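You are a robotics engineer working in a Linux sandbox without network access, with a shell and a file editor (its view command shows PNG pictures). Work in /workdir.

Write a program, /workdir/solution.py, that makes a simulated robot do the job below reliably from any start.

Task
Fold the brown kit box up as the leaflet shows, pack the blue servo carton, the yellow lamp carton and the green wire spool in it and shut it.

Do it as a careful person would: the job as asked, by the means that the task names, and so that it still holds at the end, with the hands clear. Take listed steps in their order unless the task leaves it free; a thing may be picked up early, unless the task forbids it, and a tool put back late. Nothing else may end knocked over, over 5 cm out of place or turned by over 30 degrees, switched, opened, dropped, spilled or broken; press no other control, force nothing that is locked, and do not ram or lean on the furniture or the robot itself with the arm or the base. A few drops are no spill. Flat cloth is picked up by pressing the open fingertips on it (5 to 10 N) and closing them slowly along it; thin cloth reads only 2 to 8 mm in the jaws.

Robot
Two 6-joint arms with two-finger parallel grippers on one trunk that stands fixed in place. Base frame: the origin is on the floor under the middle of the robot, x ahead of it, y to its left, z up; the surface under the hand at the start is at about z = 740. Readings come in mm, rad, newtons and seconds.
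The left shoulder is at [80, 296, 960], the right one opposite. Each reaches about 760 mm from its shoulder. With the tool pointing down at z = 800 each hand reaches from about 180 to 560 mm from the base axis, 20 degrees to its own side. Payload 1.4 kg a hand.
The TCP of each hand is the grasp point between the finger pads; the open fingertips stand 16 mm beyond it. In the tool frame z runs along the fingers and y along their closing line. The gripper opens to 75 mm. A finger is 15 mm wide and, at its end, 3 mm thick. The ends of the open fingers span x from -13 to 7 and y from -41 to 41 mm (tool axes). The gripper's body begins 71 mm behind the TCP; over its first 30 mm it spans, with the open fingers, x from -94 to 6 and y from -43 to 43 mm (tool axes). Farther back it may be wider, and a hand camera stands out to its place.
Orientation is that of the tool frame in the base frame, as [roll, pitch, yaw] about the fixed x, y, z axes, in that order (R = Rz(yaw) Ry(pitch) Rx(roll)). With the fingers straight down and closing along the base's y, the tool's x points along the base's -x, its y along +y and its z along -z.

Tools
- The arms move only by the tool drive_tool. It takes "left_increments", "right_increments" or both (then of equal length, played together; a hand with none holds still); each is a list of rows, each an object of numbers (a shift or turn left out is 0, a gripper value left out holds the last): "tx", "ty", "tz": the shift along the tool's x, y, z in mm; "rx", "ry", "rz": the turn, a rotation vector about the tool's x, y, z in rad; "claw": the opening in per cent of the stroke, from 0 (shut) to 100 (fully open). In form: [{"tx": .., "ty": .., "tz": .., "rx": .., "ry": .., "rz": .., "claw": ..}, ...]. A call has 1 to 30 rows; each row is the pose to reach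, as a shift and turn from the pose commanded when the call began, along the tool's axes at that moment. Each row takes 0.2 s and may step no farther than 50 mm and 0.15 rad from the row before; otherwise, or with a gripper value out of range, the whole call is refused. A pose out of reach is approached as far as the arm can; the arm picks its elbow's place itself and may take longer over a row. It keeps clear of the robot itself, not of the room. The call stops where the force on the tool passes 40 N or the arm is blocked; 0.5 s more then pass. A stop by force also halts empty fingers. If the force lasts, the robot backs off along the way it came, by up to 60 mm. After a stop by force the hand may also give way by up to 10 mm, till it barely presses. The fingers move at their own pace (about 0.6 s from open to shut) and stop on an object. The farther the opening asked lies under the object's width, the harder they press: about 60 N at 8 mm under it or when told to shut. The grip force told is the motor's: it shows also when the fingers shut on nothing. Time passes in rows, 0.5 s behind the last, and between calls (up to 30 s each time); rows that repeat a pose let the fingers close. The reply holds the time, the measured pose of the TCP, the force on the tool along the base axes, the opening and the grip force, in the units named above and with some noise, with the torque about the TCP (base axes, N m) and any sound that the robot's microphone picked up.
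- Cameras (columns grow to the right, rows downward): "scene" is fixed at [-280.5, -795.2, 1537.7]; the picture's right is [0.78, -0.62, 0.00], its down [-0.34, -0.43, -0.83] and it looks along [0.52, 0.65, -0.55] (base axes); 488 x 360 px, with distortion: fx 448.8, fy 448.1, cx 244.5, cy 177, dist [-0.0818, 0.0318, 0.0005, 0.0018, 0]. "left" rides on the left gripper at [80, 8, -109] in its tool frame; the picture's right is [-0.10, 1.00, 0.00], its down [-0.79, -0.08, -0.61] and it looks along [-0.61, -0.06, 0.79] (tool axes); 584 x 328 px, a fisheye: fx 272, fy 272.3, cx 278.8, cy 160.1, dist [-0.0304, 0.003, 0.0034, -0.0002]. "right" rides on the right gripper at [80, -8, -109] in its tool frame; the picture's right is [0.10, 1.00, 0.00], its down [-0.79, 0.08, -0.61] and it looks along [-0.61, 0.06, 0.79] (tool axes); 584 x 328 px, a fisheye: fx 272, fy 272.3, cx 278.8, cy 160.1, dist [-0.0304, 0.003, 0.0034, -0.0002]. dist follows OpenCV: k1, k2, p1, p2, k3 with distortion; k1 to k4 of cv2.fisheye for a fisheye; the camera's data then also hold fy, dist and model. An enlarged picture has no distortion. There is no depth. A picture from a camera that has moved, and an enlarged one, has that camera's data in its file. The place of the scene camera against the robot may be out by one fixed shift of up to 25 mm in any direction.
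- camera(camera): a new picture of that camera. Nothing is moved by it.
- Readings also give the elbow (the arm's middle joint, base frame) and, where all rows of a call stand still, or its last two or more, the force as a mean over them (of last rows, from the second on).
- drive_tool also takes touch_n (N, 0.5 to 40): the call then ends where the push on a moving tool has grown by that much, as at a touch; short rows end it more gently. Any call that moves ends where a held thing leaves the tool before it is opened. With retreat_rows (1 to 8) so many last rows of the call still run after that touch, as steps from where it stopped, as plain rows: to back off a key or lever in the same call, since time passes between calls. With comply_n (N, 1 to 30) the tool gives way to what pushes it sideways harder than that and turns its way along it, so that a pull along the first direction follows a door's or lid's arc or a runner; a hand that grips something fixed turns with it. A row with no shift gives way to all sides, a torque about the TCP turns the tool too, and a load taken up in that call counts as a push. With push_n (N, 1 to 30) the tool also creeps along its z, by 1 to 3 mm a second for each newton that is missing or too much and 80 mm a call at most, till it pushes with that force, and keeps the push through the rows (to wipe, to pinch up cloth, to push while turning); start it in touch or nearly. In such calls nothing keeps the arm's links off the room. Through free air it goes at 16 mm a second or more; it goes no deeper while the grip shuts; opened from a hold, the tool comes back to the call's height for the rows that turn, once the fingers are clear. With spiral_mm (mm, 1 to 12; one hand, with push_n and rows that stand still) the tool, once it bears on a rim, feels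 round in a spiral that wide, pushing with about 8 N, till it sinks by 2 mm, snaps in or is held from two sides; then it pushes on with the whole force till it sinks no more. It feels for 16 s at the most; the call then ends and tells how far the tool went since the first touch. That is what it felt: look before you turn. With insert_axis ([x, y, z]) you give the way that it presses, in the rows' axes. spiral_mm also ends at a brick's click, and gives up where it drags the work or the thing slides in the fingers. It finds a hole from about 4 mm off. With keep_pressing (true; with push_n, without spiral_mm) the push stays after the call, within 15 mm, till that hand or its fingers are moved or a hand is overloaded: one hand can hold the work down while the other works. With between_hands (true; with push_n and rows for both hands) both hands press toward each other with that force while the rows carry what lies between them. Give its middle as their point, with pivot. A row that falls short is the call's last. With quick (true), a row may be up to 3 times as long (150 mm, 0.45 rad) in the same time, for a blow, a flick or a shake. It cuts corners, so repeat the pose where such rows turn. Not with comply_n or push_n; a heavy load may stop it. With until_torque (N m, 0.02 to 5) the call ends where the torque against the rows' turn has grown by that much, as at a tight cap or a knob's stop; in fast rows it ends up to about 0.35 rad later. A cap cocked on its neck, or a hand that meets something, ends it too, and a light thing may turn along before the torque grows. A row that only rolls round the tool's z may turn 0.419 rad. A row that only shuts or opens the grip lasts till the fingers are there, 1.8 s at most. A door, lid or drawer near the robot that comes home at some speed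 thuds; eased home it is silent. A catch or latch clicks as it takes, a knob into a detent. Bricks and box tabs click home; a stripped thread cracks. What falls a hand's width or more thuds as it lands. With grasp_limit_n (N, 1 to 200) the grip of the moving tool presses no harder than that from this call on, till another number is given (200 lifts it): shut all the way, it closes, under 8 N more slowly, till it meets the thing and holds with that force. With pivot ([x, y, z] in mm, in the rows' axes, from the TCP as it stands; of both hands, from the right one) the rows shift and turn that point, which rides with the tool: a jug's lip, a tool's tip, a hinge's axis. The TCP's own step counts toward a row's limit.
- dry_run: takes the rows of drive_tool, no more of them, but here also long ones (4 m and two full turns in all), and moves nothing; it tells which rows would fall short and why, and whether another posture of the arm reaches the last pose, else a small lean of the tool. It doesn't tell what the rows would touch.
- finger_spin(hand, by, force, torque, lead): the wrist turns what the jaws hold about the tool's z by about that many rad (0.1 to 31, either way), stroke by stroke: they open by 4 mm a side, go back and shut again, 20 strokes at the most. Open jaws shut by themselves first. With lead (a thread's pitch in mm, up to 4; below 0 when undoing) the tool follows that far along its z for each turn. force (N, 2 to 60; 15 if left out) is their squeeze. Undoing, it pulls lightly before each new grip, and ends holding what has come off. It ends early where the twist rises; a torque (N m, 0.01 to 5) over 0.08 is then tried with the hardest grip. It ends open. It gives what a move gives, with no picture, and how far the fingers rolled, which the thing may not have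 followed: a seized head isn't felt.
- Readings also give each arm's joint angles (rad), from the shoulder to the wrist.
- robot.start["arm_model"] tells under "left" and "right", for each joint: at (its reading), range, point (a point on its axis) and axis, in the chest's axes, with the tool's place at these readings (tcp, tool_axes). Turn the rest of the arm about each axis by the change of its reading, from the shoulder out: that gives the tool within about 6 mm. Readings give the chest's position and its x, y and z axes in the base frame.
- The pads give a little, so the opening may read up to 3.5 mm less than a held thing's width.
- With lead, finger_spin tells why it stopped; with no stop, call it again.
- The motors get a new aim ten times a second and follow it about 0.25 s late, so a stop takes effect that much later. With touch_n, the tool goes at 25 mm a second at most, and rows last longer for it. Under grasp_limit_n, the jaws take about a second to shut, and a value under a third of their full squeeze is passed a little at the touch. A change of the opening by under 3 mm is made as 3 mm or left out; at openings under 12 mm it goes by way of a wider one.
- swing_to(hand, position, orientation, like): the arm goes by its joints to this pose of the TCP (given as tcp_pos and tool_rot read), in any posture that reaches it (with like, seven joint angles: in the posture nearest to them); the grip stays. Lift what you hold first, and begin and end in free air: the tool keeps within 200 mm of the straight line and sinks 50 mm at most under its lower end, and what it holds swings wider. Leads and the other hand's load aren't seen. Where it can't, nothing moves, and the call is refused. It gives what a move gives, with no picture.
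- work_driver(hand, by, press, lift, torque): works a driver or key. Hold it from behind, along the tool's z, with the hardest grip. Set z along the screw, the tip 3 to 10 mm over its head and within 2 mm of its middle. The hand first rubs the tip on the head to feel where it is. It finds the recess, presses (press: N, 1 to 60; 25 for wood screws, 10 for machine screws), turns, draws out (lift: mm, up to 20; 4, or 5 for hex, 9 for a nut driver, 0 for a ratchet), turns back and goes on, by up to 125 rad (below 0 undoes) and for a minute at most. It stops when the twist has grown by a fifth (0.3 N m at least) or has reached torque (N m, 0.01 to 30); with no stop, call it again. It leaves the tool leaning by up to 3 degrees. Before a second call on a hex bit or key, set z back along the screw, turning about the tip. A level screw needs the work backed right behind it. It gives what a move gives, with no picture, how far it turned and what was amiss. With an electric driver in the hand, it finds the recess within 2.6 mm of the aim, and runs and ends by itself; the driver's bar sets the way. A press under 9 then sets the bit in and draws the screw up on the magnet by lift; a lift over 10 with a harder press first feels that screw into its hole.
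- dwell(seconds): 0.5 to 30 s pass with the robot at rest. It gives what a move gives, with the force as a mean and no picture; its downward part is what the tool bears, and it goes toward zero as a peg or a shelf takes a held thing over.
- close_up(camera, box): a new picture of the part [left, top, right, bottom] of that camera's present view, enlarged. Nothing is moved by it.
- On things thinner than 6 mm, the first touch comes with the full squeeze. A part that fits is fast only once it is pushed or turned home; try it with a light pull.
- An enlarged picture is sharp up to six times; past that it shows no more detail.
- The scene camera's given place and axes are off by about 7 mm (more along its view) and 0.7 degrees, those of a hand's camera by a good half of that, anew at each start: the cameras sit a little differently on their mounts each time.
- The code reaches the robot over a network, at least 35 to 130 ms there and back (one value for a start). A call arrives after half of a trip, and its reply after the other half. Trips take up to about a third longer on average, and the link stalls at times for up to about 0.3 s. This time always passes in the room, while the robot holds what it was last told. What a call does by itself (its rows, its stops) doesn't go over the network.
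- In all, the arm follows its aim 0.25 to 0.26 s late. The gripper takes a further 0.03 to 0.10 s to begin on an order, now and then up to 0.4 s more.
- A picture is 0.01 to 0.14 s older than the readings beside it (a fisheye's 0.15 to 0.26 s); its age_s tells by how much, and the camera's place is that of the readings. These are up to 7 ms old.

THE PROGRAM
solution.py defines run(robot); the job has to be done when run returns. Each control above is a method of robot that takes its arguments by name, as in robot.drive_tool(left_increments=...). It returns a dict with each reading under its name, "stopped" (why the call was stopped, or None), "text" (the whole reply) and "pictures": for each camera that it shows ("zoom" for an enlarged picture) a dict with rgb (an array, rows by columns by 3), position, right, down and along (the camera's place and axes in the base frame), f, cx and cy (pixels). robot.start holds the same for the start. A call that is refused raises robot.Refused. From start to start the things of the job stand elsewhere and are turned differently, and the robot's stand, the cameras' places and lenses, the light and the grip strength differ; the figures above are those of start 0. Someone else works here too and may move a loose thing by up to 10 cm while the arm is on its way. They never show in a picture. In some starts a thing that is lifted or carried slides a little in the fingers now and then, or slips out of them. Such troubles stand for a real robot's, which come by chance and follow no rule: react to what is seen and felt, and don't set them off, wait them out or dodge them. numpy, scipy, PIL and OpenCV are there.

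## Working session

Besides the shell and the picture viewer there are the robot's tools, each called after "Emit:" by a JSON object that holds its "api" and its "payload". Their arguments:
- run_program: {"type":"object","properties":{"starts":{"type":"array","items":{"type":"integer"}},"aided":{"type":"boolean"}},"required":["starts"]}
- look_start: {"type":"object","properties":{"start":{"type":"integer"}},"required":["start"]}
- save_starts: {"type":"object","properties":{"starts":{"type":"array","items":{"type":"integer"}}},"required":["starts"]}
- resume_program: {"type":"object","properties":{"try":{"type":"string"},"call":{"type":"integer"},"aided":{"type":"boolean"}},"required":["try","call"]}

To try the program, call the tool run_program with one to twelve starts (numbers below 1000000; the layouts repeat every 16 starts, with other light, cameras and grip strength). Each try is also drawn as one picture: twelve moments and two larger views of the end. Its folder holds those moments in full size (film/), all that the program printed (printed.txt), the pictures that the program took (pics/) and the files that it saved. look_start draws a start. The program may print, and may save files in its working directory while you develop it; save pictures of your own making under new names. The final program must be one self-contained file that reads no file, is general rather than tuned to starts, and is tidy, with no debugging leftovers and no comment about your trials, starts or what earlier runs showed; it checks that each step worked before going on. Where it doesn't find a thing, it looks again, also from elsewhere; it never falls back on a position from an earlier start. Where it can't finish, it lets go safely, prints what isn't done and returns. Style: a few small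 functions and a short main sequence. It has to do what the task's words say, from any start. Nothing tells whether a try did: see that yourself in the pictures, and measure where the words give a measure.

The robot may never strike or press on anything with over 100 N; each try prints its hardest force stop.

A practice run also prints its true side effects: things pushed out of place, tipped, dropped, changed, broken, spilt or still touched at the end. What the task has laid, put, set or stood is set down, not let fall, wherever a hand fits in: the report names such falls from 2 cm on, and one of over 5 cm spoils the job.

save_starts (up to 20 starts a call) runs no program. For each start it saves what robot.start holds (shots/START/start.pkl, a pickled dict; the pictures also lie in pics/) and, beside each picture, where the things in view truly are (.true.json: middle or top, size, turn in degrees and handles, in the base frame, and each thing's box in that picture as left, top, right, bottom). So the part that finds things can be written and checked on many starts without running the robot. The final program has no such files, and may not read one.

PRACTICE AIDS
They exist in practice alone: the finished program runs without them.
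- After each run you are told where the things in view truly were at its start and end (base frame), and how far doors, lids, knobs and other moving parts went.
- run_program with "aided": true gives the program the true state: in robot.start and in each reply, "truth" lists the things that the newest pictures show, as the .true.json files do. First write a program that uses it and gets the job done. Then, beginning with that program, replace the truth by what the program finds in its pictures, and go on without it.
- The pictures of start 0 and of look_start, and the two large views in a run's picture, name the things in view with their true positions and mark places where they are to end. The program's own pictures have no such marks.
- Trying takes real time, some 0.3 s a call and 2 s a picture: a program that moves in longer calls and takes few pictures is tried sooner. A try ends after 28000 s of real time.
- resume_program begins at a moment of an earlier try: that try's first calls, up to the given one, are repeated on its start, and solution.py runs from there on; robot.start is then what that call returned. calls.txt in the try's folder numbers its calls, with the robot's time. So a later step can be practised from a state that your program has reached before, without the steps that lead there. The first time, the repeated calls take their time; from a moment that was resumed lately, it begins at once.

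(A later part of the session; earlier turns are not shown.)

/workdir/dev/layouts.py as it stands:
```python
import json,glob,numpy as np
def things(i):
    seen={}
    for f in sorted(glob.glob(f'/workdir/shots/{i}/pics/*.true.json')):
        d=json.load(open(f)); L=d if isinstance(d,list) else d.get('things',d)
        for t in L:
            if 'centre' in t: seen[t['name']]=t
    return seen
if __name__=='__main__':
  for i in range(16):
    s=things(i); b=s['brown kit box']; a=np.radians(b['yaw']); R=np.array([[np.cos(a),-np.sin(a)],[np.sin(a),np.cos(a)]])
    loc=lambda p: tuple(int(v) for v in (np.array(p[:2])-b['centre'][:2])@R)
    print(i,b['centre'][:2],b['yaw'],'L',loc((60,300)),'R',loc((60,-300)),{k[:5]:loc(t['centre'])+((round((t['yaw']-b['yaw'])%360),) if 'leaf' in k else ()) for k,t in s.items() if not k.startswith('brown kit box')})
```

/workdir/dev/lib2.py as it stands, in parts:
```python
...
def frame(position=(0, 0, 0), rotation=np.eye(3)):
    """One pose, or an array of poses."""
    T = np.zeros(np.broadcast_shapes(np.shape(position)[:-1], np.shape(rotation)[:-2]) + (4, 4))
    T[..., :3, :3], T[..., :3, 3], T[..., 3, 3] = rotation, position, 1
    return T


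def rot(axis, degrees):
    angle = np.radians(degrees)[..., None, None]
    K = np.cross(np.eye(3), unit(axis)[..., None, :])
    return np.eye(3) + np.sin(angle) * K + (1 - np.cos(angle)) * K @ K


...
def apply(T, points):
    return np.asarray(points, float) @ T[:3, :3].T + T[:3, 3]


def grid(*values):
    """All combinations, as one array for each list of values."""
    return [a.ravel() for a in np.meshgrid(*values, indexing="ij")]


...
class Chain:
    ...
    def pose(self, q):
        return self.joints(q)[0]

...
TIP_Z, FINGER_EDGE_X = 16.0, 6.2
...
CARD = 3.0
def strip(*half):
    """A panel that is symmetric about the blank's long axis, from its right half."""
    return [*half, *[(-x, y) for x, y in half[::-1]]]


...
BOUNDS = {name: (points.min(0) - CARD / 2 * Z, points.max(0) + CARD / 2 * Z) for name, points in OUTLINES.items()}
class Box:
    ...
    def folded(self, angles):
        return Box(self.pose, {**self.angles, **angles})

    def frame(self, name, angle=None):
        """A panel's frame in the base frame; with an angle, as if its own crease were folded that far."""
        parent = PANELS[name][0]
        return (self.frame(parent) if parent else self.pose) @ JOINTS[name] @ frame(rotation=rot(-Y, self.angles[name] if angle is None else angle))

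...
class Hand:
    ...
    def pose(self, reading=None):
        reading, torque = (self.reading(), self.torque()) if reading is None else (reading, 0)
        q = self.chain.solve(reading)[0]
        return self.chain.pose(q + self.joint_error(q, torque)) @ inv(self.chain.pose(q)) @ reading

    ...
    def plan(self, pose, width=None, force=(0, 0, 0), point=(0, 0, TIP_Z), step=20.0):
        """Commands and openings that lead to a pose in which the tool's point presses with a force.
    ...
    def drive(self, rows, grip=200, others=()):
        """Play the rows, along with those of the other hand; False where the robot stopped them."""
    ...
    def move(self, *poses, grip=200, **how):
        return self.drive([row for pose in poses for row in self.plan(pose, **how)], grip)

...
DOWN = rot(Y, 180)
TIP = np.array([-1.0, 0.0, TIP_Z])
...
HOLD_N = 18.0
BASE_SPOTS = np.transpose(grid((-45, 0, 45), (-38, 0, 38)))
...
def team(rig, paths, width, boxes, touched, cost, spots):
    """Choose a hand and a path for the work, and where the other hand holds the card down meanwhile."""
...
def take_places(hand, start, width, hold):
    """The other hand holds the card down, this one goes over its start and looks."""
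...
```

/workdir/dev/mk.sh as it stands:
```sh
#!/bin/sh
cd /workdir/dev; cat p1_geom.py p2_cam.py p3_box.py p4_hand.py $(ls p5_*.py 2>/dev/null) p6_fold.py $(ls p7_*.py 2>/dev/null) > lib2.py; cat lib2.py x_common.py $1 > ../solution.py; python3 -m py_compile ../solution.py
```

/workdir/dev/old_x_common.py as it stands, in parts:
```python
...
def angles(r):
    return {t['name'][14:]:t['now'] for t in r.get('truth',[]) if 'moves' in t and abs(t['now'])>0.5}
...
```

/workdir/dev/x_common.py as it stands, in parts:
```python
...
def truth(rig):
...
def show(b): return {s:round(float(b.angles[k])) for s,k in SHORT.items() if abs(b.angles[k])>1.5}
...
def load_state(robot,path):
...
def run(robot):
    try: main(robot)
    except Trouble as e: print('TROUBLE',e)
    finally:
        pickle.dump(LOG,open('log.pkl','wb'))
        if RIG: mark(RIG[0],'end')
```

Emit:
{"api": "resume_program", "payload": {"try": "010_start2", "call": 43, "aided": true}}

```text
start 2: the program ran to its end; ended at 211 s after 82 calls; force stops 0; side effects: none; picture: runs/028_start2/film.png
truly, at the start (base frame, mm): brown kit box middle [414.0, -106.0, 741.0], turned -162.0 degrees; blue servo carton middle [397.0, 198.0, 751.0], turned -97.0 degrees; brown kit box inside top [414.0, -108.0, 743.0], turned -162.0 degrees; yellow lamp carton middle [583.0, 174.0, 750.0], turned 151.0 degrees; green wire spool middle [484.0, 276.0, 751.0], turned 77.0 degrees; brown kit box right front ear middle [271.0, -38.0, 741.0], turned to -0.0 degrees (shut 90.0, open 0.0); brown kit box right side middle [303.0, -141.0, 741.0], turned to 0.0 degrees (shut 90.0, open 0.0); brown kit box front wall middle [382.0, -5.0, 741.0], turned to -0.0 degrees (shut 90.0, open 0.0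); brown kit box wall top middle [374.0, 21.0, 741.0], turned to -0.0 degrees (shut 90.0, open 0.0); brown kit box inner wall middle [366.0, 47.0, 741.0], turned to 0.0 degrees (shut 90.0, open 0.0); brown kit box right back ear middle [335.0, -241.0, 741.0], turned to 0.0 degrees (shut 90.0, open 0.0); brown kit box back wall middle [446.0, -207.0, 741.0], turned to -0.0 degrees (shut 90.0, open 0.0); brown kit box left front ear middle [492.0, 31.0, 741.0], turned to -0.0 degrees (shut 90.0, open 0.0); brown kit box left side middle [524.0, -71.0, 741.0], turned to 0.0 degrees (shut 90.0, open 0.0); brown kit box right lid wing middle [376.0, -338.0, 741.0], turned to 0.0 degrees (shut 90.0, open 0.0); brown kit box left back ear middle [556.0, -172.0, 741.0], turned to 0.0 degrees (shut 90.0, open 0.0)
truly, at the end (base frame, mm): brown kit box middle [415.0, -103.0, 741.0], turned -164.0 degrees; blue servo carton middle [397.0, 198.0, 751.0], turned -97.0 degrees; brown kit box inside top [415.0, -104.0, 743.0], turned -164.0 degrees; yellow lamp carton middle [583.0, 174.0, 750.0], turned 151.0 degrees; brown kit box right front ear middle [275.0, -30.0, 742.0], turned to 0.4 degrees (shut 90.0, open 0.0); brown kit box right side middle [303.0, -134.0, 742.0], turned to 0.0 degrees (shut 90.0, open 0.0); brown kit box front wall middle [386.0, -1.0, 742.0], turned to 0.2 degrees (shut 90.0, open 0.0); brown kit box back wall middle [443.0, -205.0, 742.0], turned to 0.1 degrees (shut 90.0, open 0.0); brown kit box left side middle [526.0, -72.0, 742.0], turned to 0.1 degrees (shut 90.0, open 0.0); brown kit box wall top middle [379.0, 25.0, 742.0], turned to 0.0 degrees (shut 90.0, open 0.0); brown kit box left back ear middle [554.0, -173.0, 742.0], turned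 to 0.1 degrees (shut 90.0, open 0.0); brown kit box inner wall middle [372.0, 51.0, 742.0], turned to 0.0 degrees (shut 90.0, open 0.0); brown kit box left front ear middle [497.0, 32.0, 742.0], turned to 0.0 degrees (shut 90.0, open 0.0); brown kit box lid middle [470.0, -301.0, 742.0], turned to -0.1 degrees (shut 90.0, open 0.0); brown kit box right back ear middle [332.0, -235.0, 742.0], turned to 0.6 degrees (shut 90.0, open 0.0); brown kit box left lid wing middle [573.0, -276.0, 742.0], turned to 0.0 degrees (shut 90.0, open 0.0)
truly, parts that move: brown kit box right front ear turns from 90 (shut) to 0 (open) degrees: -0 at the start, -0 to 0.4 on the way, 0.4 at the end; brown kit box right side turns from 90 (shut) to 0 (open) degrees: 0 at the start, -0.1 to 0.2 on the way, 0 at the end; brown kit box front wall turns from 90 (shut) to 0 (open) degrees: -0 at the start, -0 to 0.2 on the way, 0.2 at the end; brown kit box wall top turns from 90 (shut) to 0 (open) degrees: -0 at the start, -0 to -0 on the way, 0 at the end; brown kit box inner wall turns from 90 (shut) to 0 (open) degrees: 0 at the start, 0 to 0 on the way, 0 at the end; brown kit box right back ear turns from 90 (shut) to 0 (open) degrees: 0 at the start, 0 to 0.6 on the way, 0.6 at the end; brown kit box back wall turns from 90 (shut) to 0 (open) degrees: -0 at the start, -0 to 0.1 on the way, 0.1 at the end; brown kit box left front ear turns from 90 (shut) to 0 (open) degrees: -0 at the start, -0 to -0 on the way, 0 at the end
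   [ 0.   0.  -2.5] [0. 0. 0.] lag[-2.6  2.6 -1.4] [ 0. -0. -0.]   
   [-7.   0.  -2.5] [0. 0. 0.] lag[ 3.6  4.  -1. ] [ 1.3 -1.1 -0.8]   
   [-7.   0.  -1.1] [0. 0. 0.] lag[27.4  9.6  5.4] [ 1.4 -1.2 -0.7]   
right side left [[-0.0, -0.96, -0.28], [-0.24, 0.27, -0.93]] hold [-45.  38.   5.] -> {}
   [ 0.   0.  -2.5] [0. 0. 0.] lag[-1.9  1.2 -1.8] [-0.1 -0.1  0. ]   
   [-7.  -0.  -2.5] [0. 0. 0.] lag[ 3.5  2.1 -1.1] [ 1.7 -0.1 -1.2]   
   [-7.  -0.  -1.1] [0. 0. 0.] lag[27.4  7.6  6.1] [ 1.8 -0.1 -1.2]   
right side left [[0.0, -0.96, -0.28], [-0.24, 0.27, -0.93]] hold [-45.1  37.9   5. ] -> {}
   [ 0.   0.  -2.5] [0. 0. 0.] lag[14.8 43.6  0.5] [-0.   0.  -0.1]   
   [-7.   0.  -2.5] [0. 0. 0.] lag[29.4 43.8  0.4] [-0.4 -0.4  0.4]   
right side left [[0.01, -0.96, -0.28], [-0.24, 0.27, -0.93]] hold [-45.   38.6   5. ] -> {}
   [ 0.   0.  -2.5] [0. 0. 0.] lag[14.5 43.5  0.5] [-0.  0. -0.]   
   [-7.  -0.  -2.5] [0. 0. 0.] lag[32.7 44.4  0. ] [ 0.4 -0.8 -1. ]   
right side left [[0.01, -0.96, -0.28], [-0.24, 0.27, -0.93]] hold [-45.   38.6   5. ] -> {}
   [ 0.   0.  -2.5] [0. 0. 0.] lag[14.2 44.2  0.1] [-0.1  0.   0. ]   
   [-7.   0.  -2.5] [0. 0. 0.] lag[42.7 44.9  0.1] [ 1.6 -1.3 -0.6]   
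right side left [[0.01, -0.96, -0.28], [-0.24, 0.27, -0.93]] hold [-44.3  37.4   5. ] -> {}
   [ 0.   0.  -2.5] [0. 0. 0.] lag[13.2 44.3  0.1] [-0.1  0.   0. ]   
   [-7.  -0.  -2.5] [0. 0. 0.] lag[40.2 46.  -0.2] [ 1.1 -0.9 -0.7]   
right side left [[0.01, -0.96, -0.28], [-0.24, 0.27, -0.93]] hold [-45.1  38.5   5. ] -> {}
TROUBLE the right side does not stay folded
MARK end 211.3
```

```bash
cd /workdir/runs/028_start2; cat printed.txt | head -30; ls film pics; cat calls.txt | sed -n 40,62p | cut -c1-200
```

```text
   [ 0.   0.  -2.5] [0. 0. 0.] lag[-2.6  2.6 -1.4] [ 0. -0. -0.]   
   [-7.   0.  -2.5] [0. 0. 0.] lag[ 3.6  4.  -1. ] [ 1.3 -1.1 -0.8]   
   [-7.   0.  -1.1] [0. 0. 0.] lag[27.4  9.6  5.4] [ 1.4 -1.2 -0.7]   
right side left [[-0.0, -0.96, -0.28], [-0.24, 0.27, -0.93]] hold [-45.  38.   5.] -> {}
   [ 0.   0.  -2.5] [0. 0. 0.] lag[-1.9  1.2 -1.8] [-0.1 -0.1  0. ]   
   [-7.  -0.  -2.5] [0. 0. 0.] lag[ 3.5  2.1 -1.1] [ 1.7 -0.1 -1.2]   
   [-7.  -0.  -1.1] [0. 0. 0.] lag[27.4  7.6  6.1] [ 1.8 -0.1 -1.2]   
right side left [[0.0, -0.96, -0.28], [-0.24, 0.27, -0.93]] hold [-45.1  37.9   5. ] -> {}
   [ 0.   0.  -2.5] [0. 0. 0.] lag[14.8 43.6  0.5] [-0.   0.  -0.1]   
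   [-7.   0.  -2.5] [0. 0. 0.] lag[29.4 43.8  0.4] [-0.4 -0.4  0.4]   
right side left [[0.01, -0.96, -0.28], [-0.24, 0.27, -0.93]] hold [-45.   38.6   5. ] -> {}
   [ 0.   0.  -2.5] [0. 0. 0.] lag[14.5 43.5  0.5] [-0.  0. -0.]   
   [-7.  -0.  -2.5] [0. 0. 0.] lag[32.7 44.4  0. ] [ 0.4 -0.8 -1. ]   
right side left [[0.01, -0.96, -0.28], [-0.24, 0.27, -0.93]] hold [-45.   38.6   5. ] -> {}
   [ 0.   0.  -2.5] [0. 0. 0.] lag[14.2 44.2  0.1] [-0.1  0.   0. ]   
   [-7.   0.  -2.5] [0. 0. 0.] lag[42.7 44.9  0.1] [ 1.6 -1.3 -0.6]   
right side left [[0.01, -0.96, -0.28], [-0.24, 0.27, -0.93]] hold [-44.3  37.4   5. ] -> {}
   [ 0.   0.  -2.5] [0. 0. 0.] lag[13.2 44.3  0.1] [-0.1  0.   0. ]   
   [-7.  -0.  -2.5] [0. 0. 0.] lag[40.2 46.  -0.2] [ 1.1 -0.9 -0.7]   
right side left [[0.01, -0.96, -0.28], [-0.24, 0.27, -0.93]] hold [-45.1  38.5   5. ] -> {}
TROUBLE the right side does not stay folded
MARK end 211.3
film:
00_42s.png
01_55s.png
02_65s.png
03_80s.png
04_91s.png
05_103s.png
06_115s.png
07_131s.png
08_151s.png
09_171s.png
10_191s.png
11_211s.png

pics:
060_left.json
060_left.png
070_left.json
070_left.png
080_left.json
080_left.png
090_left.json
090_left.png
099_left.json
099_left.png
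107_left.json
107_left.png
115_left.json
115_left.png
123_left.json
123_left.png
131_left.json
131_left.png
139_left.json
139_left.png
146_left.json
146_left.png
154_left.json
154_left.png
40 37.6 s camera
41 40.7 s swing_to
42 41.5 s drive_tool
43 42.6 s dwell
44 43.8 s dwell
45 47.4 s drive_tool
46 50.1 s drive_tool
47 54.7 s drive_tool
48 55.8 s dwell
49 55.9 s camera
50 57.3 s drive_tool
51 58.3 s drive_tool
52 60.0 s drive_tool
53 61.0 s drive_tool
54 63.2 s drive_tool
55 65.4 s drive_tool
56 66.5 s dwell
57 66.6 s camera
58 74.9 s drive_tool
59 76.3 s drive_tool
60 77.6 s drive_tool
61 80.2 s drive_tool
62 85.3 s drive_tool
```

View /workdir/runs/028_start2/film.png

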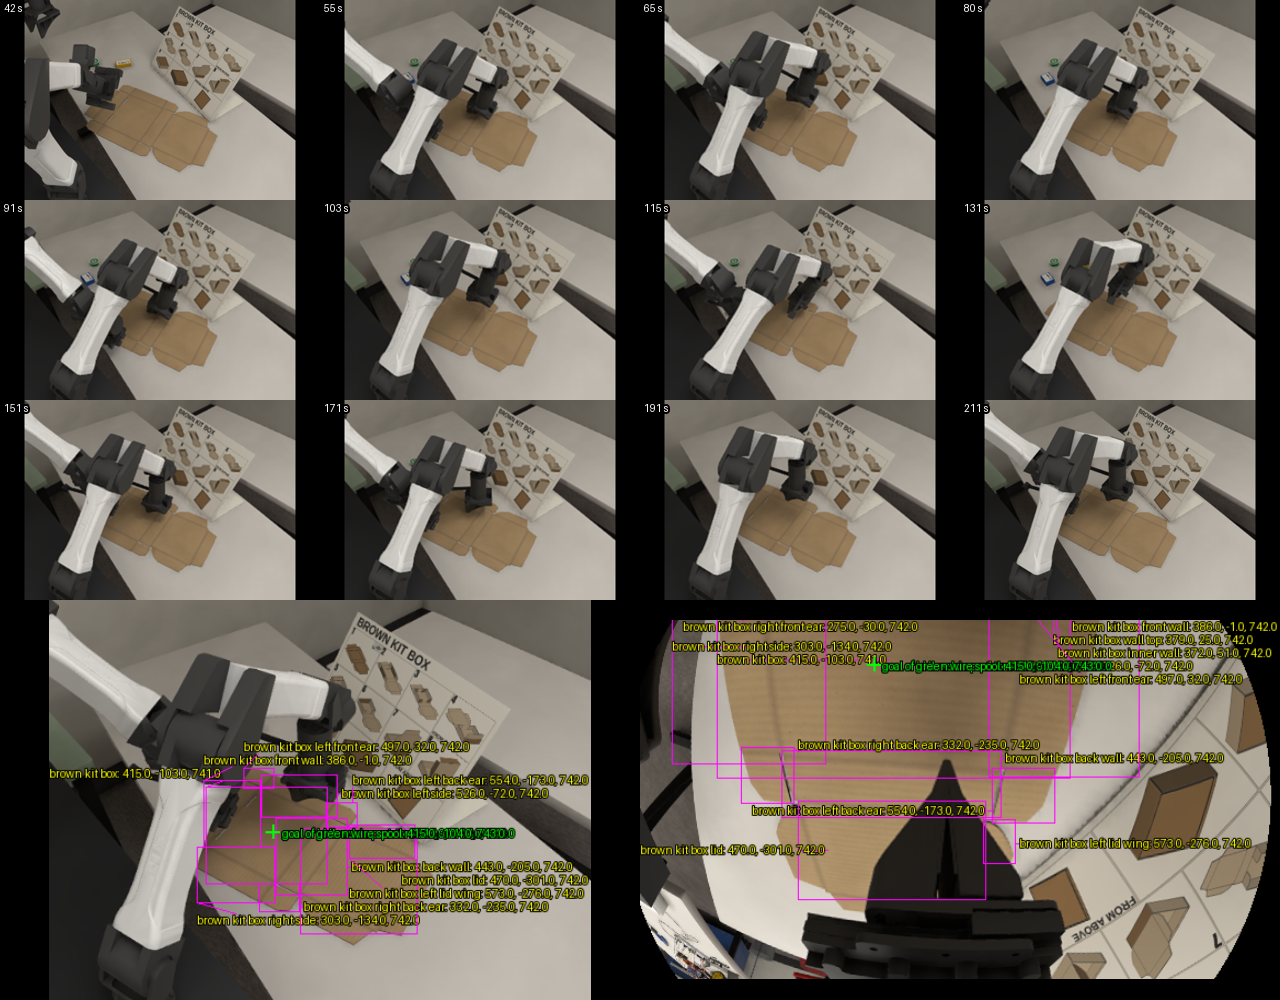

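```bash
cd /workdir/dev; cat fake.py | head -60; cat t3.py; cat old_p6_pry.py | head -90; python3 - <<'E'
import pickle
s=pickle.load(open('/workdir/shots/2/start.pkl','rb'))
print(s.keys()); print(s['text'][:1500])
E
```

```text
"""kinematic stand-in for the robot: catches coding errors, refusals and reach problems"""
import sys,pickle,importlib.util,numpy as np
from scipy.spatial.transform import Rotation
spec=importlib.util.spec_from_file_location('sol','/workdir/solution.py'); S=importlib.util.module_from_spec(spec); spec.loader.exec_module(S)
class Fake:
    class Refused(Exception): pass
    def __init__(s,i=2):
        s.start=pickle.load(open(f'/workdir/shots/{i}/start.pkl','rb')); s.r=dict(s.start); s.r['stopped']=None; s.r.pop('truth',None); s.t=0; s.calls=0
        s.T={h:S.frame(s.r[h+'_tcp_pos'],Rotation.from_euler('xyz',s.r[h+'_tool_rot']).as_matrix()) for h in('left','right')}
    def rep(s,dt):
        s.t+=dt; s.calls+=1; s.r=dict(s.r,clock=s.t)
        for h,T in s.T.items(): s.r[h+'_tcp_pos']=T[:3,3].tolist(); s.r[h+'_tool_rot']=Rotation.from_matrix(T[:3,:3]).as_euler('xyz').tolist()
        return s.r
    def drive_tool(s,**k):
        for h in s.T:
            rows=k.get(h+'_increments')
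            if rows:
                assert 1<=len(rows)<=30; last=np.eye(4); n=len(rows)
                for r in rows:
                    D=S.exp6(np.array([r[a] for a in('tx','ty','tz','rx','ry','rz')])); d=S.log6(np.linalg.inv(last)@D); last=D
                    assert np.linalg.norm(d[:3])<=50 and np.linalg.norm(d[3:])<=.15,d
                s.T[h]=s.T[h]@D; s.r[h+'_gripper_width']=r['claw']*.75
        return s.rep(.6+.2*n)
    def swing_to(s,hand,position,orientation): s.T[hand]=S.frame(position,Rotation.from_euler('xyz',orientation).as_matrix()); return s.rep(1.5)
    def dwell(s,seconds): return s.rep(seconds+.6)
    def camera(s,camera): return s.rep(.1)
from fake import *
import time
from layouts import things
globals().update({k:v for k,v in vars(S).items() if not k.startswith('__')})
S.observe=lambda h: h.picture()
S.Hand.pose=lambda h,reading=None: getattr(h,'goal',h.reading())
rb=Fake(2); rig=S.Rig(rb); b=things(2)['brown kit box']; rig.box=S.Box(S.frame([*b['centre'][:2],740],S.rot(S.Z,b['yaw'])))
print(len(SHORT),len(PANELS))
ob=S.bend
def bend(hand,poses,forces,widths):
    print(np.c_[apply(inv(rig.box.pose),[apply(p,TIP) for p in poses]),np.array(forces)@rig.box.pose[:3,:3]].T); return ob(hand,poses,forces,widths)
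S.bend=bend
for name in ('right side','left side','right front ear'):
    t0=time.time()
    if 'side' in name: sweep_flap(rig,name,50,BASE_SPOTS); rig.box.angles[name]=22; sweep_flap(rig,name,145,BASE_SPOTS)
    else: sweep_ear(rig,name,150)
    rig.box.angles[name]=85; print(round(rb.t),round(time.time()-t0,1))


# ---------------------------------------------------------------- folding

DOWN = rot(Y, 180)
TIP = np.array([-1.0, 0.0, TIP_Z])
SPRING_BACK = 57.0
HOLD_N = 18.0
BASE_SPOTS = np.transpose(grid((-45, 0, 45), (-38, 0, 38)))


def crease_torque(name, angle, rest):
    """What a crease resists with at an angle, in N mm."""
    return 0.031 * np.ptp(OUTLINES[name][:, 1]) * np.clip(np.minimum(angle - rest, angle / 2), 0, SPRING_BACK)


def pry(rig, name, length, places):
    """One finger holds the card down, the other takes a flap's edge, and the hand tilts."""
    box = rig.box
    edge = apply(inv(Box(box.pose).frame(name)) @ box.frame(name), (length, 0, -CARD / 2))
    flat, back = edge[2] < 4, min(71.5 - edge[0], 32)
    wide, narrow = min(75, edge[0] + back + 7), edge[0] + back - 0.5
    along, lean, side, tilt = grid(places, np.arange(-30, 31, 7.5), (1, -1), (36, 29, 22))
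    turn = rot(X, lean) @ rot(Z, 90 * side) @ DOWN
    corner = -1 - 7 * np.sign(turn[:, 2, 0].round(3))

    def tip(width, n=slice(None), share=0.0):
        return np.stack([corner[n], side[n] * (width / 2 + 1.5) * (1 - 2 * share), TIP_Z + 0 * side[n]], -1)

    def pose(width, slope, height=0, n=slice(None)):
        place = frame((-back, 0, CARD / 2 + height) + np.multiply.outer(along[n], Y), rot(-Y, slope) @ turn[n])
        return Box(rig.box.pose).frame(name) @ place @ frame(-tip(width, n))

    hover = max(edge[2], 0) + 45
    hand, n = rig.choose(np.stack([pose(wide, 0, hover), pose(wide, 0), pose(narrow, tilt)], 1), wide,
                         [box, box, box.folded({name: 60})], [*PANELS, "table"],
                         cost=abs(lean) / 100 + abs(along) / 400 + (36 - tilt) / 40)
    hand.other.park()
    hand.travel(pose(wide, -2, hover, n), wide)
    observe(hand)
    press, share, grip = -19 * Z, 0.25 * flat, 11 if flat else 6
    rows = hand.plan(pose(wide, -2, hover, n)) + hand.plan(pose(wide, -2, 8, n)) + hand.plan(pose(wide, -2, 0, n), step=8)
    hand.drive(rows + hand.plan(pose(wide, -2, 0, n), force=press, point=tip(wide, n, share)))
    hand.drive(hand.plan(pose(narrow, -2, 0, n), narrow, press, tip(narrow, n, share))
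               + hand.plan(hand.goal, 0, press, tip(narrow, n, share))[-1:] * 2, grip)
    trace(hand, 'squeezed')
    hand.move(pose(narrow, tilt[n], 0, n), force=press, point=tip(narrow, n), step=10, grip=grip)
    trace(hand, 'tilted')
    rows = hand.plan(pose(75, tilt[n], 0, n), 75, press / 4, tip(75, n))
    hand.drive(rows + hand.plan(pose(75, tilt[n] / 2, 25, n)) + hand.plan(pose(75, 0, 75, n), step=30))
    observe(hand)
    print(name, hand.side, 'along', along[n], 'lean', lean[n], 'side', side[n], 'tilt', tilt[n], '->', rig.box.angles[name])


def finger_points():
    """Points on the shut fingers' edges, in the tool frame."""
    z = np.arange(TIP_Z, -45, -2.0)
    x, y = np.interp(z, *FINGER_SLOPE) + 1.8 * (z > 14), 0.95 + np.interp(z, *FINGER_THICKNESS)
    return np.vstack([np.c_[a + 0 * z, s * b, z] for a, b in ((FINGER_EDGE_X, y), (x, y / 2 + 1)) for s in (1, -1)])


def behind(box, name, spot, turns):
    """Poses with the given turns in which the shut fingers' tip is at a spot of a panel and they touch its outer face."""
    panel = box.frame(name)
    local = frame((*spot, 0), panel[:3, :3].T @ turns) @ frame(-TIP)
    points = finger_points() @ np.swapaxes(local[..., :3, :3], -1, -2) + local[..., None, :3, 3]
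    low, high = BOUNDS[name]
    facing = ((points[..., :2] > low[:2]) & (points[..., :2] < high[:2])).all(-1)
    local[..., 2, 3] -= np.where(facing, points[..., 2], 0).max(-1) + CARD / 2
    poses = panel @ local
    poses[..., 2, 3] += np.maximum(TABLE_Z + 2 - (poses[..., 2, :3] @ finger_points().T).min(-1) - poses[..., 2, 3], 0)
    return poses


def leanings(tilts):
    """Turns of the tool in which the fingers lean from straight down in all directions."""
    tilt, heading, roll = grid(tilts, np.arange(0, 360, 30), np.arange(0, 360, 30))
    keep = (tilt > 0) | (heading == 0)
    return (rot(rot(Z, heading) @ X, tilt) @ rot(Z, roll) @ DOWN)[keep]


def team(rig, paths, width, boxes, touched, cost, spots):
    """Choose a hand and a path for the work, and where the other hand holds the card down meanwhile."""
    turns = leanings((0, 14, 27, 40))
    spot, turn = rig.random.integers(0, (len(spots), len(turns)), (1500, 2)).T
    holds = frame(np.c_[spots, np.full(len(spots), CARD + 2)][spot], turns[turn]) @ frame(-TIP)
    holds = np.stack([rig.box.pose @ frame(height * Z) @ holds for height in (70, 0, 0)], 1)
    lying = [name for name in PANELS if rig.box.frame(name)[2, 2] > 0.99] + ["table"]
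    price, options = rig.random.uniform(0, 0.4, len(holds)), []
    for hand in rig.hands:
dict_keys(['stopped', 'text', 'clock', 'left_tcp_pos', 'left_tool_rot', 'left_force', 'left_torque', 'left_gripper_width', 'left_gripper_force', 'left_joint angles', 'left_elbow', 'right_tcp_pos', 'right_tool_rot', 'right_force', 'right_torque', 'right_gripper_width', 'right_gripper_force', 'right_joint angles', 'right_elbow', 'chest position', 'chest axes', 'pictures', 'arm_model'])
clock: 0.0
left_tcp_pos: [353.1, 230.9, 992.8]
left_tool_rot: [3.137, -0.002, 3.14]
left_force: [-0.6, -0.1, 0.2]
left_torque: [0.04, -0.02, 0.0]
left_gripper_width: 74.9
left_gripper_force: 0.0
left_joint angles: [0.204, 0.281, 0.0, 1.454, 1.41, 1.576, 0.204]
left_elbow: [151.0, 280.8, 1214.1]
right_tcp_pos: [266.5, -61.8, 992.3]
right_tool_rot: [3.141, 0.004, -3.138]
right_force: [-1.2, -0.6, 0.9]
right_torque: [0.01, 0.0, -0.01]
right_gripper_width: 74.9
right_gripper_force: 0.1
right_joint angles: [0.761, 0.283, 0.0, 1.452, 1.403, 1.574, 0.759]
right_elbow: [128.0, -235.1, 1214.0]
chest position: [0.0, -0.0, 960.0]
chest axes: [[1.0, -0.0002, 0.0], [0.0002, 1.0, 0.0], [0.0, 0.0, 1.0]]
```

```bash
cd /workdir/dev; cat >> x_common.py <<'E'
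class Spy:
    """prints what the robot says beyond its readings"""
    def __init__(s,robot): s.r=robot; s.start=robot.start; s.Refused=robot.Refused
    def __getattr__(s,name):
        f=getattr(s.r,name)
        def g(**k):
            r=f(**k)
            if name in('drive_tool','swing_to'):
                odd=[l for l in r['text'].split('\n') if l.strip() and not l.startswith(('clock','left_','right_','chest','truth'))]
                if odd: print('  SAYS',r['clock'],' | '.join(odd)[:260])
            return r
        return g
E
sed -i 's/    try: main(robot)/    try: main(Spy(robot))/' x_common.py
cat > x12.py <<'E'
def lift_test(rig,name,face,ramp,push_in,down):
    box=rig.box; L=BOUNDS[name][1][0]; P=box.frame(name,0); inward=-P[:3,0]
    edge=lambda a: apply(box.frame(name,a),(L,0,-CARD/2))
    w=60 if face=='pad' else 0
    lean,roll=grid(np.arange(-32,33,8),{'pad':(90,270),'outer':(90,270),'edge':(0,)}[face])
    turns=P[:3,:3]@rot(X,lean)@rot(Y,ramp)@rot(Z,roll)@DOWN
    sgn=-np.sign(turns[:,:,1]@inward)
    corner=-1-7*np.sign(turns[:,2,0].round(3))
    pt={'pad':np.c_[corner,sgn*(w/2+.5),0*sgn+TIP_Z],'outer':np.c_[corner,-sgn*3,0*sgn+TIP_Z],'edge':np.c_[0*sgn+6,0*sgn,0*sgn+TIP_Z]}[face]
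    at=lambda p: frame(p,turns)@frame(-pt)
    paths=np.stack([at(edge(0)-9*inward+55*Z),at(edge(0)-9*inward),at(edge(0)),at(edge(20))],1)
    hand,n,hold=team(rig,paths,w,[box,box,box,box.folded({name:20})],[name,'base','table'],abs(lean)/80,BASE_SPOTS)
    old=box.pose; take_places(hand,paths[n,0],w,hold); D=rig.box.pose@inv(old); p=pt[n]; h2=hand.other
    out=[]
    def go(q,f,step=12):
        T=D@at(q)[n]; hand.drive(hand.plan(T,w,f,p,step),others=h2.plan(h2.goal,force=-np.array(f)*(.7,.7,0)-HOLD_N*Z,point=TIP))
        d=(apply(hand.pose(),p)-apply(D,edge(0)))@P[:3,:3]; out.append(f"({d[0]:.1f},{d[2]:.1f}) {truth(rig).angles[name]:.1f}")
    go(edge(0)-9*inward+10*Z,0*Z,20); go(edge(0)-9*inward,-down*Z); go(edge(0),-down*Z+(push_in+.3*down)*inward); go(edge(0),-1*Z+push_in*inward)
    for a in (3,6,10,14): go(edge(a),push_in*inward+a*.06*Z)
    print(face,ramp,push_in,down,hand.side,'lean',lean[n],'roll',roll[n],' '.join(out[1:]))
    hand.drive(hand.plan(D@at(edge(14)-12*inward)[n])+hand.plan(D@paths[n,0]),others=h2.plan(h2.goal,force=-HOLD_N*Z,point=TIP))
    h2.move(h2.goal,frame(70*Z)@h2.goal); observe(hand); print('   rest',show(rig.box))
    if rig.box.angles[name]>2:
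        T=frame(apply(rig.box.frame(name),(L-8,0,30)),paths[n,0][:3,:3])@frame(-TIP); hand.move(T,width=0); hand.move(frame(-30*Z)@T,force=-6*Z); hand.move(frame(20*Z)@T); observe(hand)
def main(robot):
    rig=load_state(robot,'010_start2/state.pkl')
    for v in (('pad',14,8,7),('pad',0,8,7),('edge',14,8,7),('outer',24,8,7),('pad',25,5,7)):
        try: lift_test(rig,'right side',*v)
        except Trouble as e: print(v,e)
    for v in (('pad',0,8,7),('pad',-12,8,7)):
        try: lift_test(rig,'left side',*v)
        except Trouble as e: print(v,e)
E
./mk.sh x12.py
```

```text
(no output)
```

Emit:
{"api": "resume_program", "payload": {"try": "010_start2", "call": 43, "aided": true}}

```text
start 2: the program ran to its end; ended at 202 s after 91 calls; force stops 0; side effects: none; picture: runs/029_start2/film.png
truly, at the start (base frame, mm): brown kit box middle [414.0, -106.0, 741.0], turned -162.0 degrees; blue servo carton middle [397.0, 198.0, 751.0], turned -97.0 degrees; brown kit box inside top [414.0, -108.0, 743.0], turned -162.0 degrees; yellow lamp carton middle [583.0, 174.0, 750.0], turned 151.0 degrees; green wire spool middle [484.0, 276.0, 751.0], turned 77.0 degrees; brown kit box right front ear middle [271.0, -38.0, 741.0], turned to -0.0 degrees (shut 90.0, open 0.0); brown kit box right side middle [303.0, -141.0, 741.0], turned to 0.0 degrees (shut 90.0, open 0.0); brown kit box front wall middle [382.0, -5.0, 741.0], turned to -0.0 degrees (shut 90.0, open 0.0); brown kit box wall top middle [374.0, 21.0, 741.0], turned to -0.0 degrees (shut 90.0, open 0.0); brown kit box inner wall middle [366.0, 47.0, 741.0], turned to 0.0 degrees (shut 90.0, open 0.0); brown kit box right back ear middle [335.0, -241.0, 741.0], turned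 to 0.0 degrees (shut 90.0, open 0.0); brown kit box back wall middle [446.0, -207.0, 741.0], turned to -0.0 degrees (shut 90.0, open 0.0); brown kit box left front ear middle [492.0, 31.0, 741.0], turned to -0.0 degrees (shut 90.0, open 0.0); brown kit box left side middle [524.0, -71.0, 741.0], turned to 0.0 degrees (shut 90.0, open 0.0); brown kit box right lid wing middle [376.0, -338.0, 741.0], turned to 0.0 degrees (shut 90.0, open 0.0); brown kit box left back ear middle [556.0, -172.0, 741.0], turned to 0.0 degrees (shut 90.0, open 0.0)
truly, at the end (base frame, mm): brown kit box middle [413.0, -108.0, 741.0], turned -162.0 degrees; brown kit box inside top [414.0, -109.0, 743.0], turned -162.0 degrees; yellow lamp carton middle [583.0, 174.0, 750.0], turned 151.0 degrees; brown kit box left side middle [523.0, -72.0, 742.0], turned to 0.0 degrees (shut 90.0, open 0.0); brown kit box right side middle [303.0, -143.0, 742.0], turned to 0.1 degrees (shut 90.0, open 0.0); brown kit box left back ear middle [556.0, -172.0, 742.0], turned to 0.1 degrees (shut 90.0, open 0.0); brown kit box left front ear middle [490.0, 30.0, 742.0], turned to 0.1 degrees (shut 90.0, open 0.0); brown kit box front wall middle [381.0, -7.0, 742.0], turned to 0.2 degrees (shut 90.0, open 0.0); brown kit box right front ear middle [270.0, -41.0, 742.0], turned to 0.0 degrees (shut 90.0, open 0.0); brown kit box wall top middle [372.0, 19.0, 742.0], turned to -0.0 degrees (shut 90.0, open 0.0); brown kit box back wall middle [446.0, -208.0, 742.0], turned to 0.0 degrees (shut 90.0, open 0.0); brown kit box inner wall middle [364.0, 44.0, 742.0], turned to -0.0 degrees (shut 90.0, open 0.0); brown kit box right back ear middle [336.0, -243.0, 742.0], turned to 0.1 degrees (shut 90.0,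 open 0.0); brown kit box left lid wing middle [578.0, -274.0, 742.0], turned to 0.0 degrees (shut 90.0, open 0.0); box leaflet middle [737.0, -143.0, 873.0], turned -99.0 degrees; brown kit box lid middle [477.0, -304.0, 742.0], turned to -0.0 degrees (shut 90.0, open 0.0)
truly, parts that move: brown kit box right front ear turns from 90 (shut) to 0 (open) degrees: -0 at the start, -0 to -0 on the way, 0 at the end; brown kit box right side turns from 90 (shut) to 0 (open) degrees: 0 at the start, 0 to 9.2 on the way, 0.1 at the end; brown kit box front wall turns from 90 (shut) to 0 (open) degrees: -0 at the start, -0 to 0.2 on the way, 0.2 at the end; brown kit box wall top turns from 90 (shut) to 0 (open) degrees: -0 at the start, -0 to -0 on the way, -0 at the end; brown kit box inner wall turns from 90 (shut) to 0 (open) degrees: 0 at the start, 0 to 0 on the way, -0 at the end; brown kit box right back ear turns from 90 (shut) to 0 (open) degrees: 0 at the start, 0 to 0.1 on the way, 0.1 at the end; brown kit box back wall turns from 90 (shut) to 0 (open) degrees: -0 at the start, -0 to 0.1 on the way, 0 at the end; brown kit box left front ear turns from 90 (shut) to 0 (open) degrees: -0 at the start, -0 to 0.1 on the way, 0.1 at the end
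[0.349, -3.84]
pad 0 8 7 right lean 0 roll 270 (3.9,0.6) 0.2 (-14.3,2.6) -0.1 (-31.4,2.9) -0.0 (-53.0,3.6) 0.0 (-53.8,3.1) 0.0 (-53.8,4.0) 0.0 (-62.9,4.2) 0.0
  SAYS 164.8 left joints allow a turn about the tool's z of: [0.175, -3.84] | right joints allow a turn about the tool's z of: [0.349, -0.524]
  SAYS 167.2 left joints allow a turn about the tool's z of: [0.175, -0.349]
   rest {}
  SAYS 172.3 right joints allow a turn about the tool's z of: [2.094, -2.269]
  SAYS 174.3 left joints allow a turn about the tool's z of: [0.873, -3.316]
  SAYS 177.4 left joints allow a turn about the tool's z of: [0.873, -3.316]
  SAYS 182.1 right joints allow a turn about the tool's z of: [3.491, -0.698]
  SAYS 184.5 left joints allow a turn about the tool's z of: [0.873, -3.316] | right joints allow a turn about the tool's z of: [3.491, -0.698]
  SAYS 186.1 left joints allow a turn about the tool's z of: [0.873, -3.316] | right joints allow a turn about the tool's z of: [3.491, -0.698]
  SAYS 188.8 left joints allow a turn about the tool's z of: [0.873, -3.316] | right joints allow a turn about the tool's z of: [3.491, -0.698] | stops so far: 1 | stopped in row 8 (right hand): the arm was blocked (hand on something outside); the commanded pose is now the
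  SAYS 191.1 left joints allow a turn about the tool's z of: [0.873, -3.316] | right joints allow a turn about the tool's z of: [3.491, -0.698] | stops so far: 1
  SAYS 192.0 left joints allow a turn about the tool's z of: [0.873, -3.316] | right joints allow a turn about the tool's z of: [3.491, -0.698] | stops so far: 1
  SAYS 192.8 left joints allow a turn about the tool's z of: [0.873, -3.316] | right joints allow a turn about the tool's z of: [3.491, -0.698] | stops so far: 1
  SAYS 193.6 left joints allow a turn about the tool's z of: [0.873, -3.316] | right joints allow a turn about the tool's z of: [3.491, -0.698] | stops so far: 1
  SAYS 194.4 left joints allow a turn about the tool's z of: [0.873, -3.316] | right joints allow a turn about the tool's z of: [3.491, -0.698] | stops so far: 1
pad -12 8 7 right lean 0 roll 90 (9.9,15.3) 0.0 (1.9,18.5) 0.0 (-12.9,12.3) 0.0 (-20.1,11.6) 0.0 (-31.0,9.1) 0.0 (-36.9,7.3) 0.0 (-41.0,7.2) 0.0
  SAYS 196.5 left joints allow a turn about the tool's z of: [0.873, -3.316] | right joints allow a turn about the tool's z of: [3.491, -0.698] | stops so far: 1
  SAYS 199.1 left joints allow a turn about the tool's z of: [0.873, -0.349] | stops so far: 1
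   rest {}
MARK end 201.5
```

```bash
cd /workdir/runs/029_start2; sed -E 's/(left|right) joints allow a turn about the tool.s z of: \[[^]]*\]( \| )?//g' printed.txt | grep -vE '^  SAYS [0-9.]+ *(stops so far: 1)?$'
```

```text
pad 14 8 7 left lean 16 roll 90 (11.1,2.3) 0.0 (-0.6,1.9) 0.1 (0.2,2.4) 0.1 (0.2,3.2) 1.2 (0.2,3.0) 1.2 (0.1,4.6) 2.6 (-0.2,7.9) 6.5
   rest {}
pad 0 8 7 right lean 16 roll 270 (8.8,2.8) 0.8 (1.8,4.0) 1.4 (0.7,4.8) 2.2 (0.1,5.4) 2.4 (-0.0,5.4) 2.7 (-0.5,7.8) 5.6 (-0.9,10.7) 9.2
   rest {}
('edge', 14, 8, 7) the work is out of reach of two hands
('outer', 24, 8, 7) the work is out of reach of two hands
  SAYS 122.4 left hand out of reach, approached as far as the arm can: row 21 (row 21: the arm would meet the other arm; short by 5.0 mm and 0.017 rad) | 
pad 25 5 7 left lean 16 roll 90 (20.6,-1.4) 0.1 (-1.1,-2.3) 0.0 (-23.3,10.3) 0.0 (-29.4,25.4) 0.0 (-29.9,29.2) 0.0 (-30.2,34.4) 0.0 (-32.0,40.0) 0.1
   rest {}
pad 0 8 7 right lean 0 roll 270 (3.9,0.6) 0.2 (-14.3,2.6) -0.1 (-31.4,2.9) -0.0 (-53.0,3.6) 0.0 (-53.8,3.1) 0.0 (-53.8,4.0) 0.0 (-62.9,4.2) 0.0
   rest {}
  SAYS 188.8 stops so far: 1 | stopped in row 8 (right hand): the arm was blocked (hand on something outside); the commanded pose is now the
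pad -12 8 7 right lean 0 roll 90 (9.9,15.3) 0.0 (1.9,18.5) 0.0 (-12.9,12.3) 0.0 (-20.1,11.6) 0.0 (-31.0,9.1) 0.0 (-36.9,7.3) 0.0 (-41.0,7.2) 0.0
   rest {}
MARK end 201.5
```

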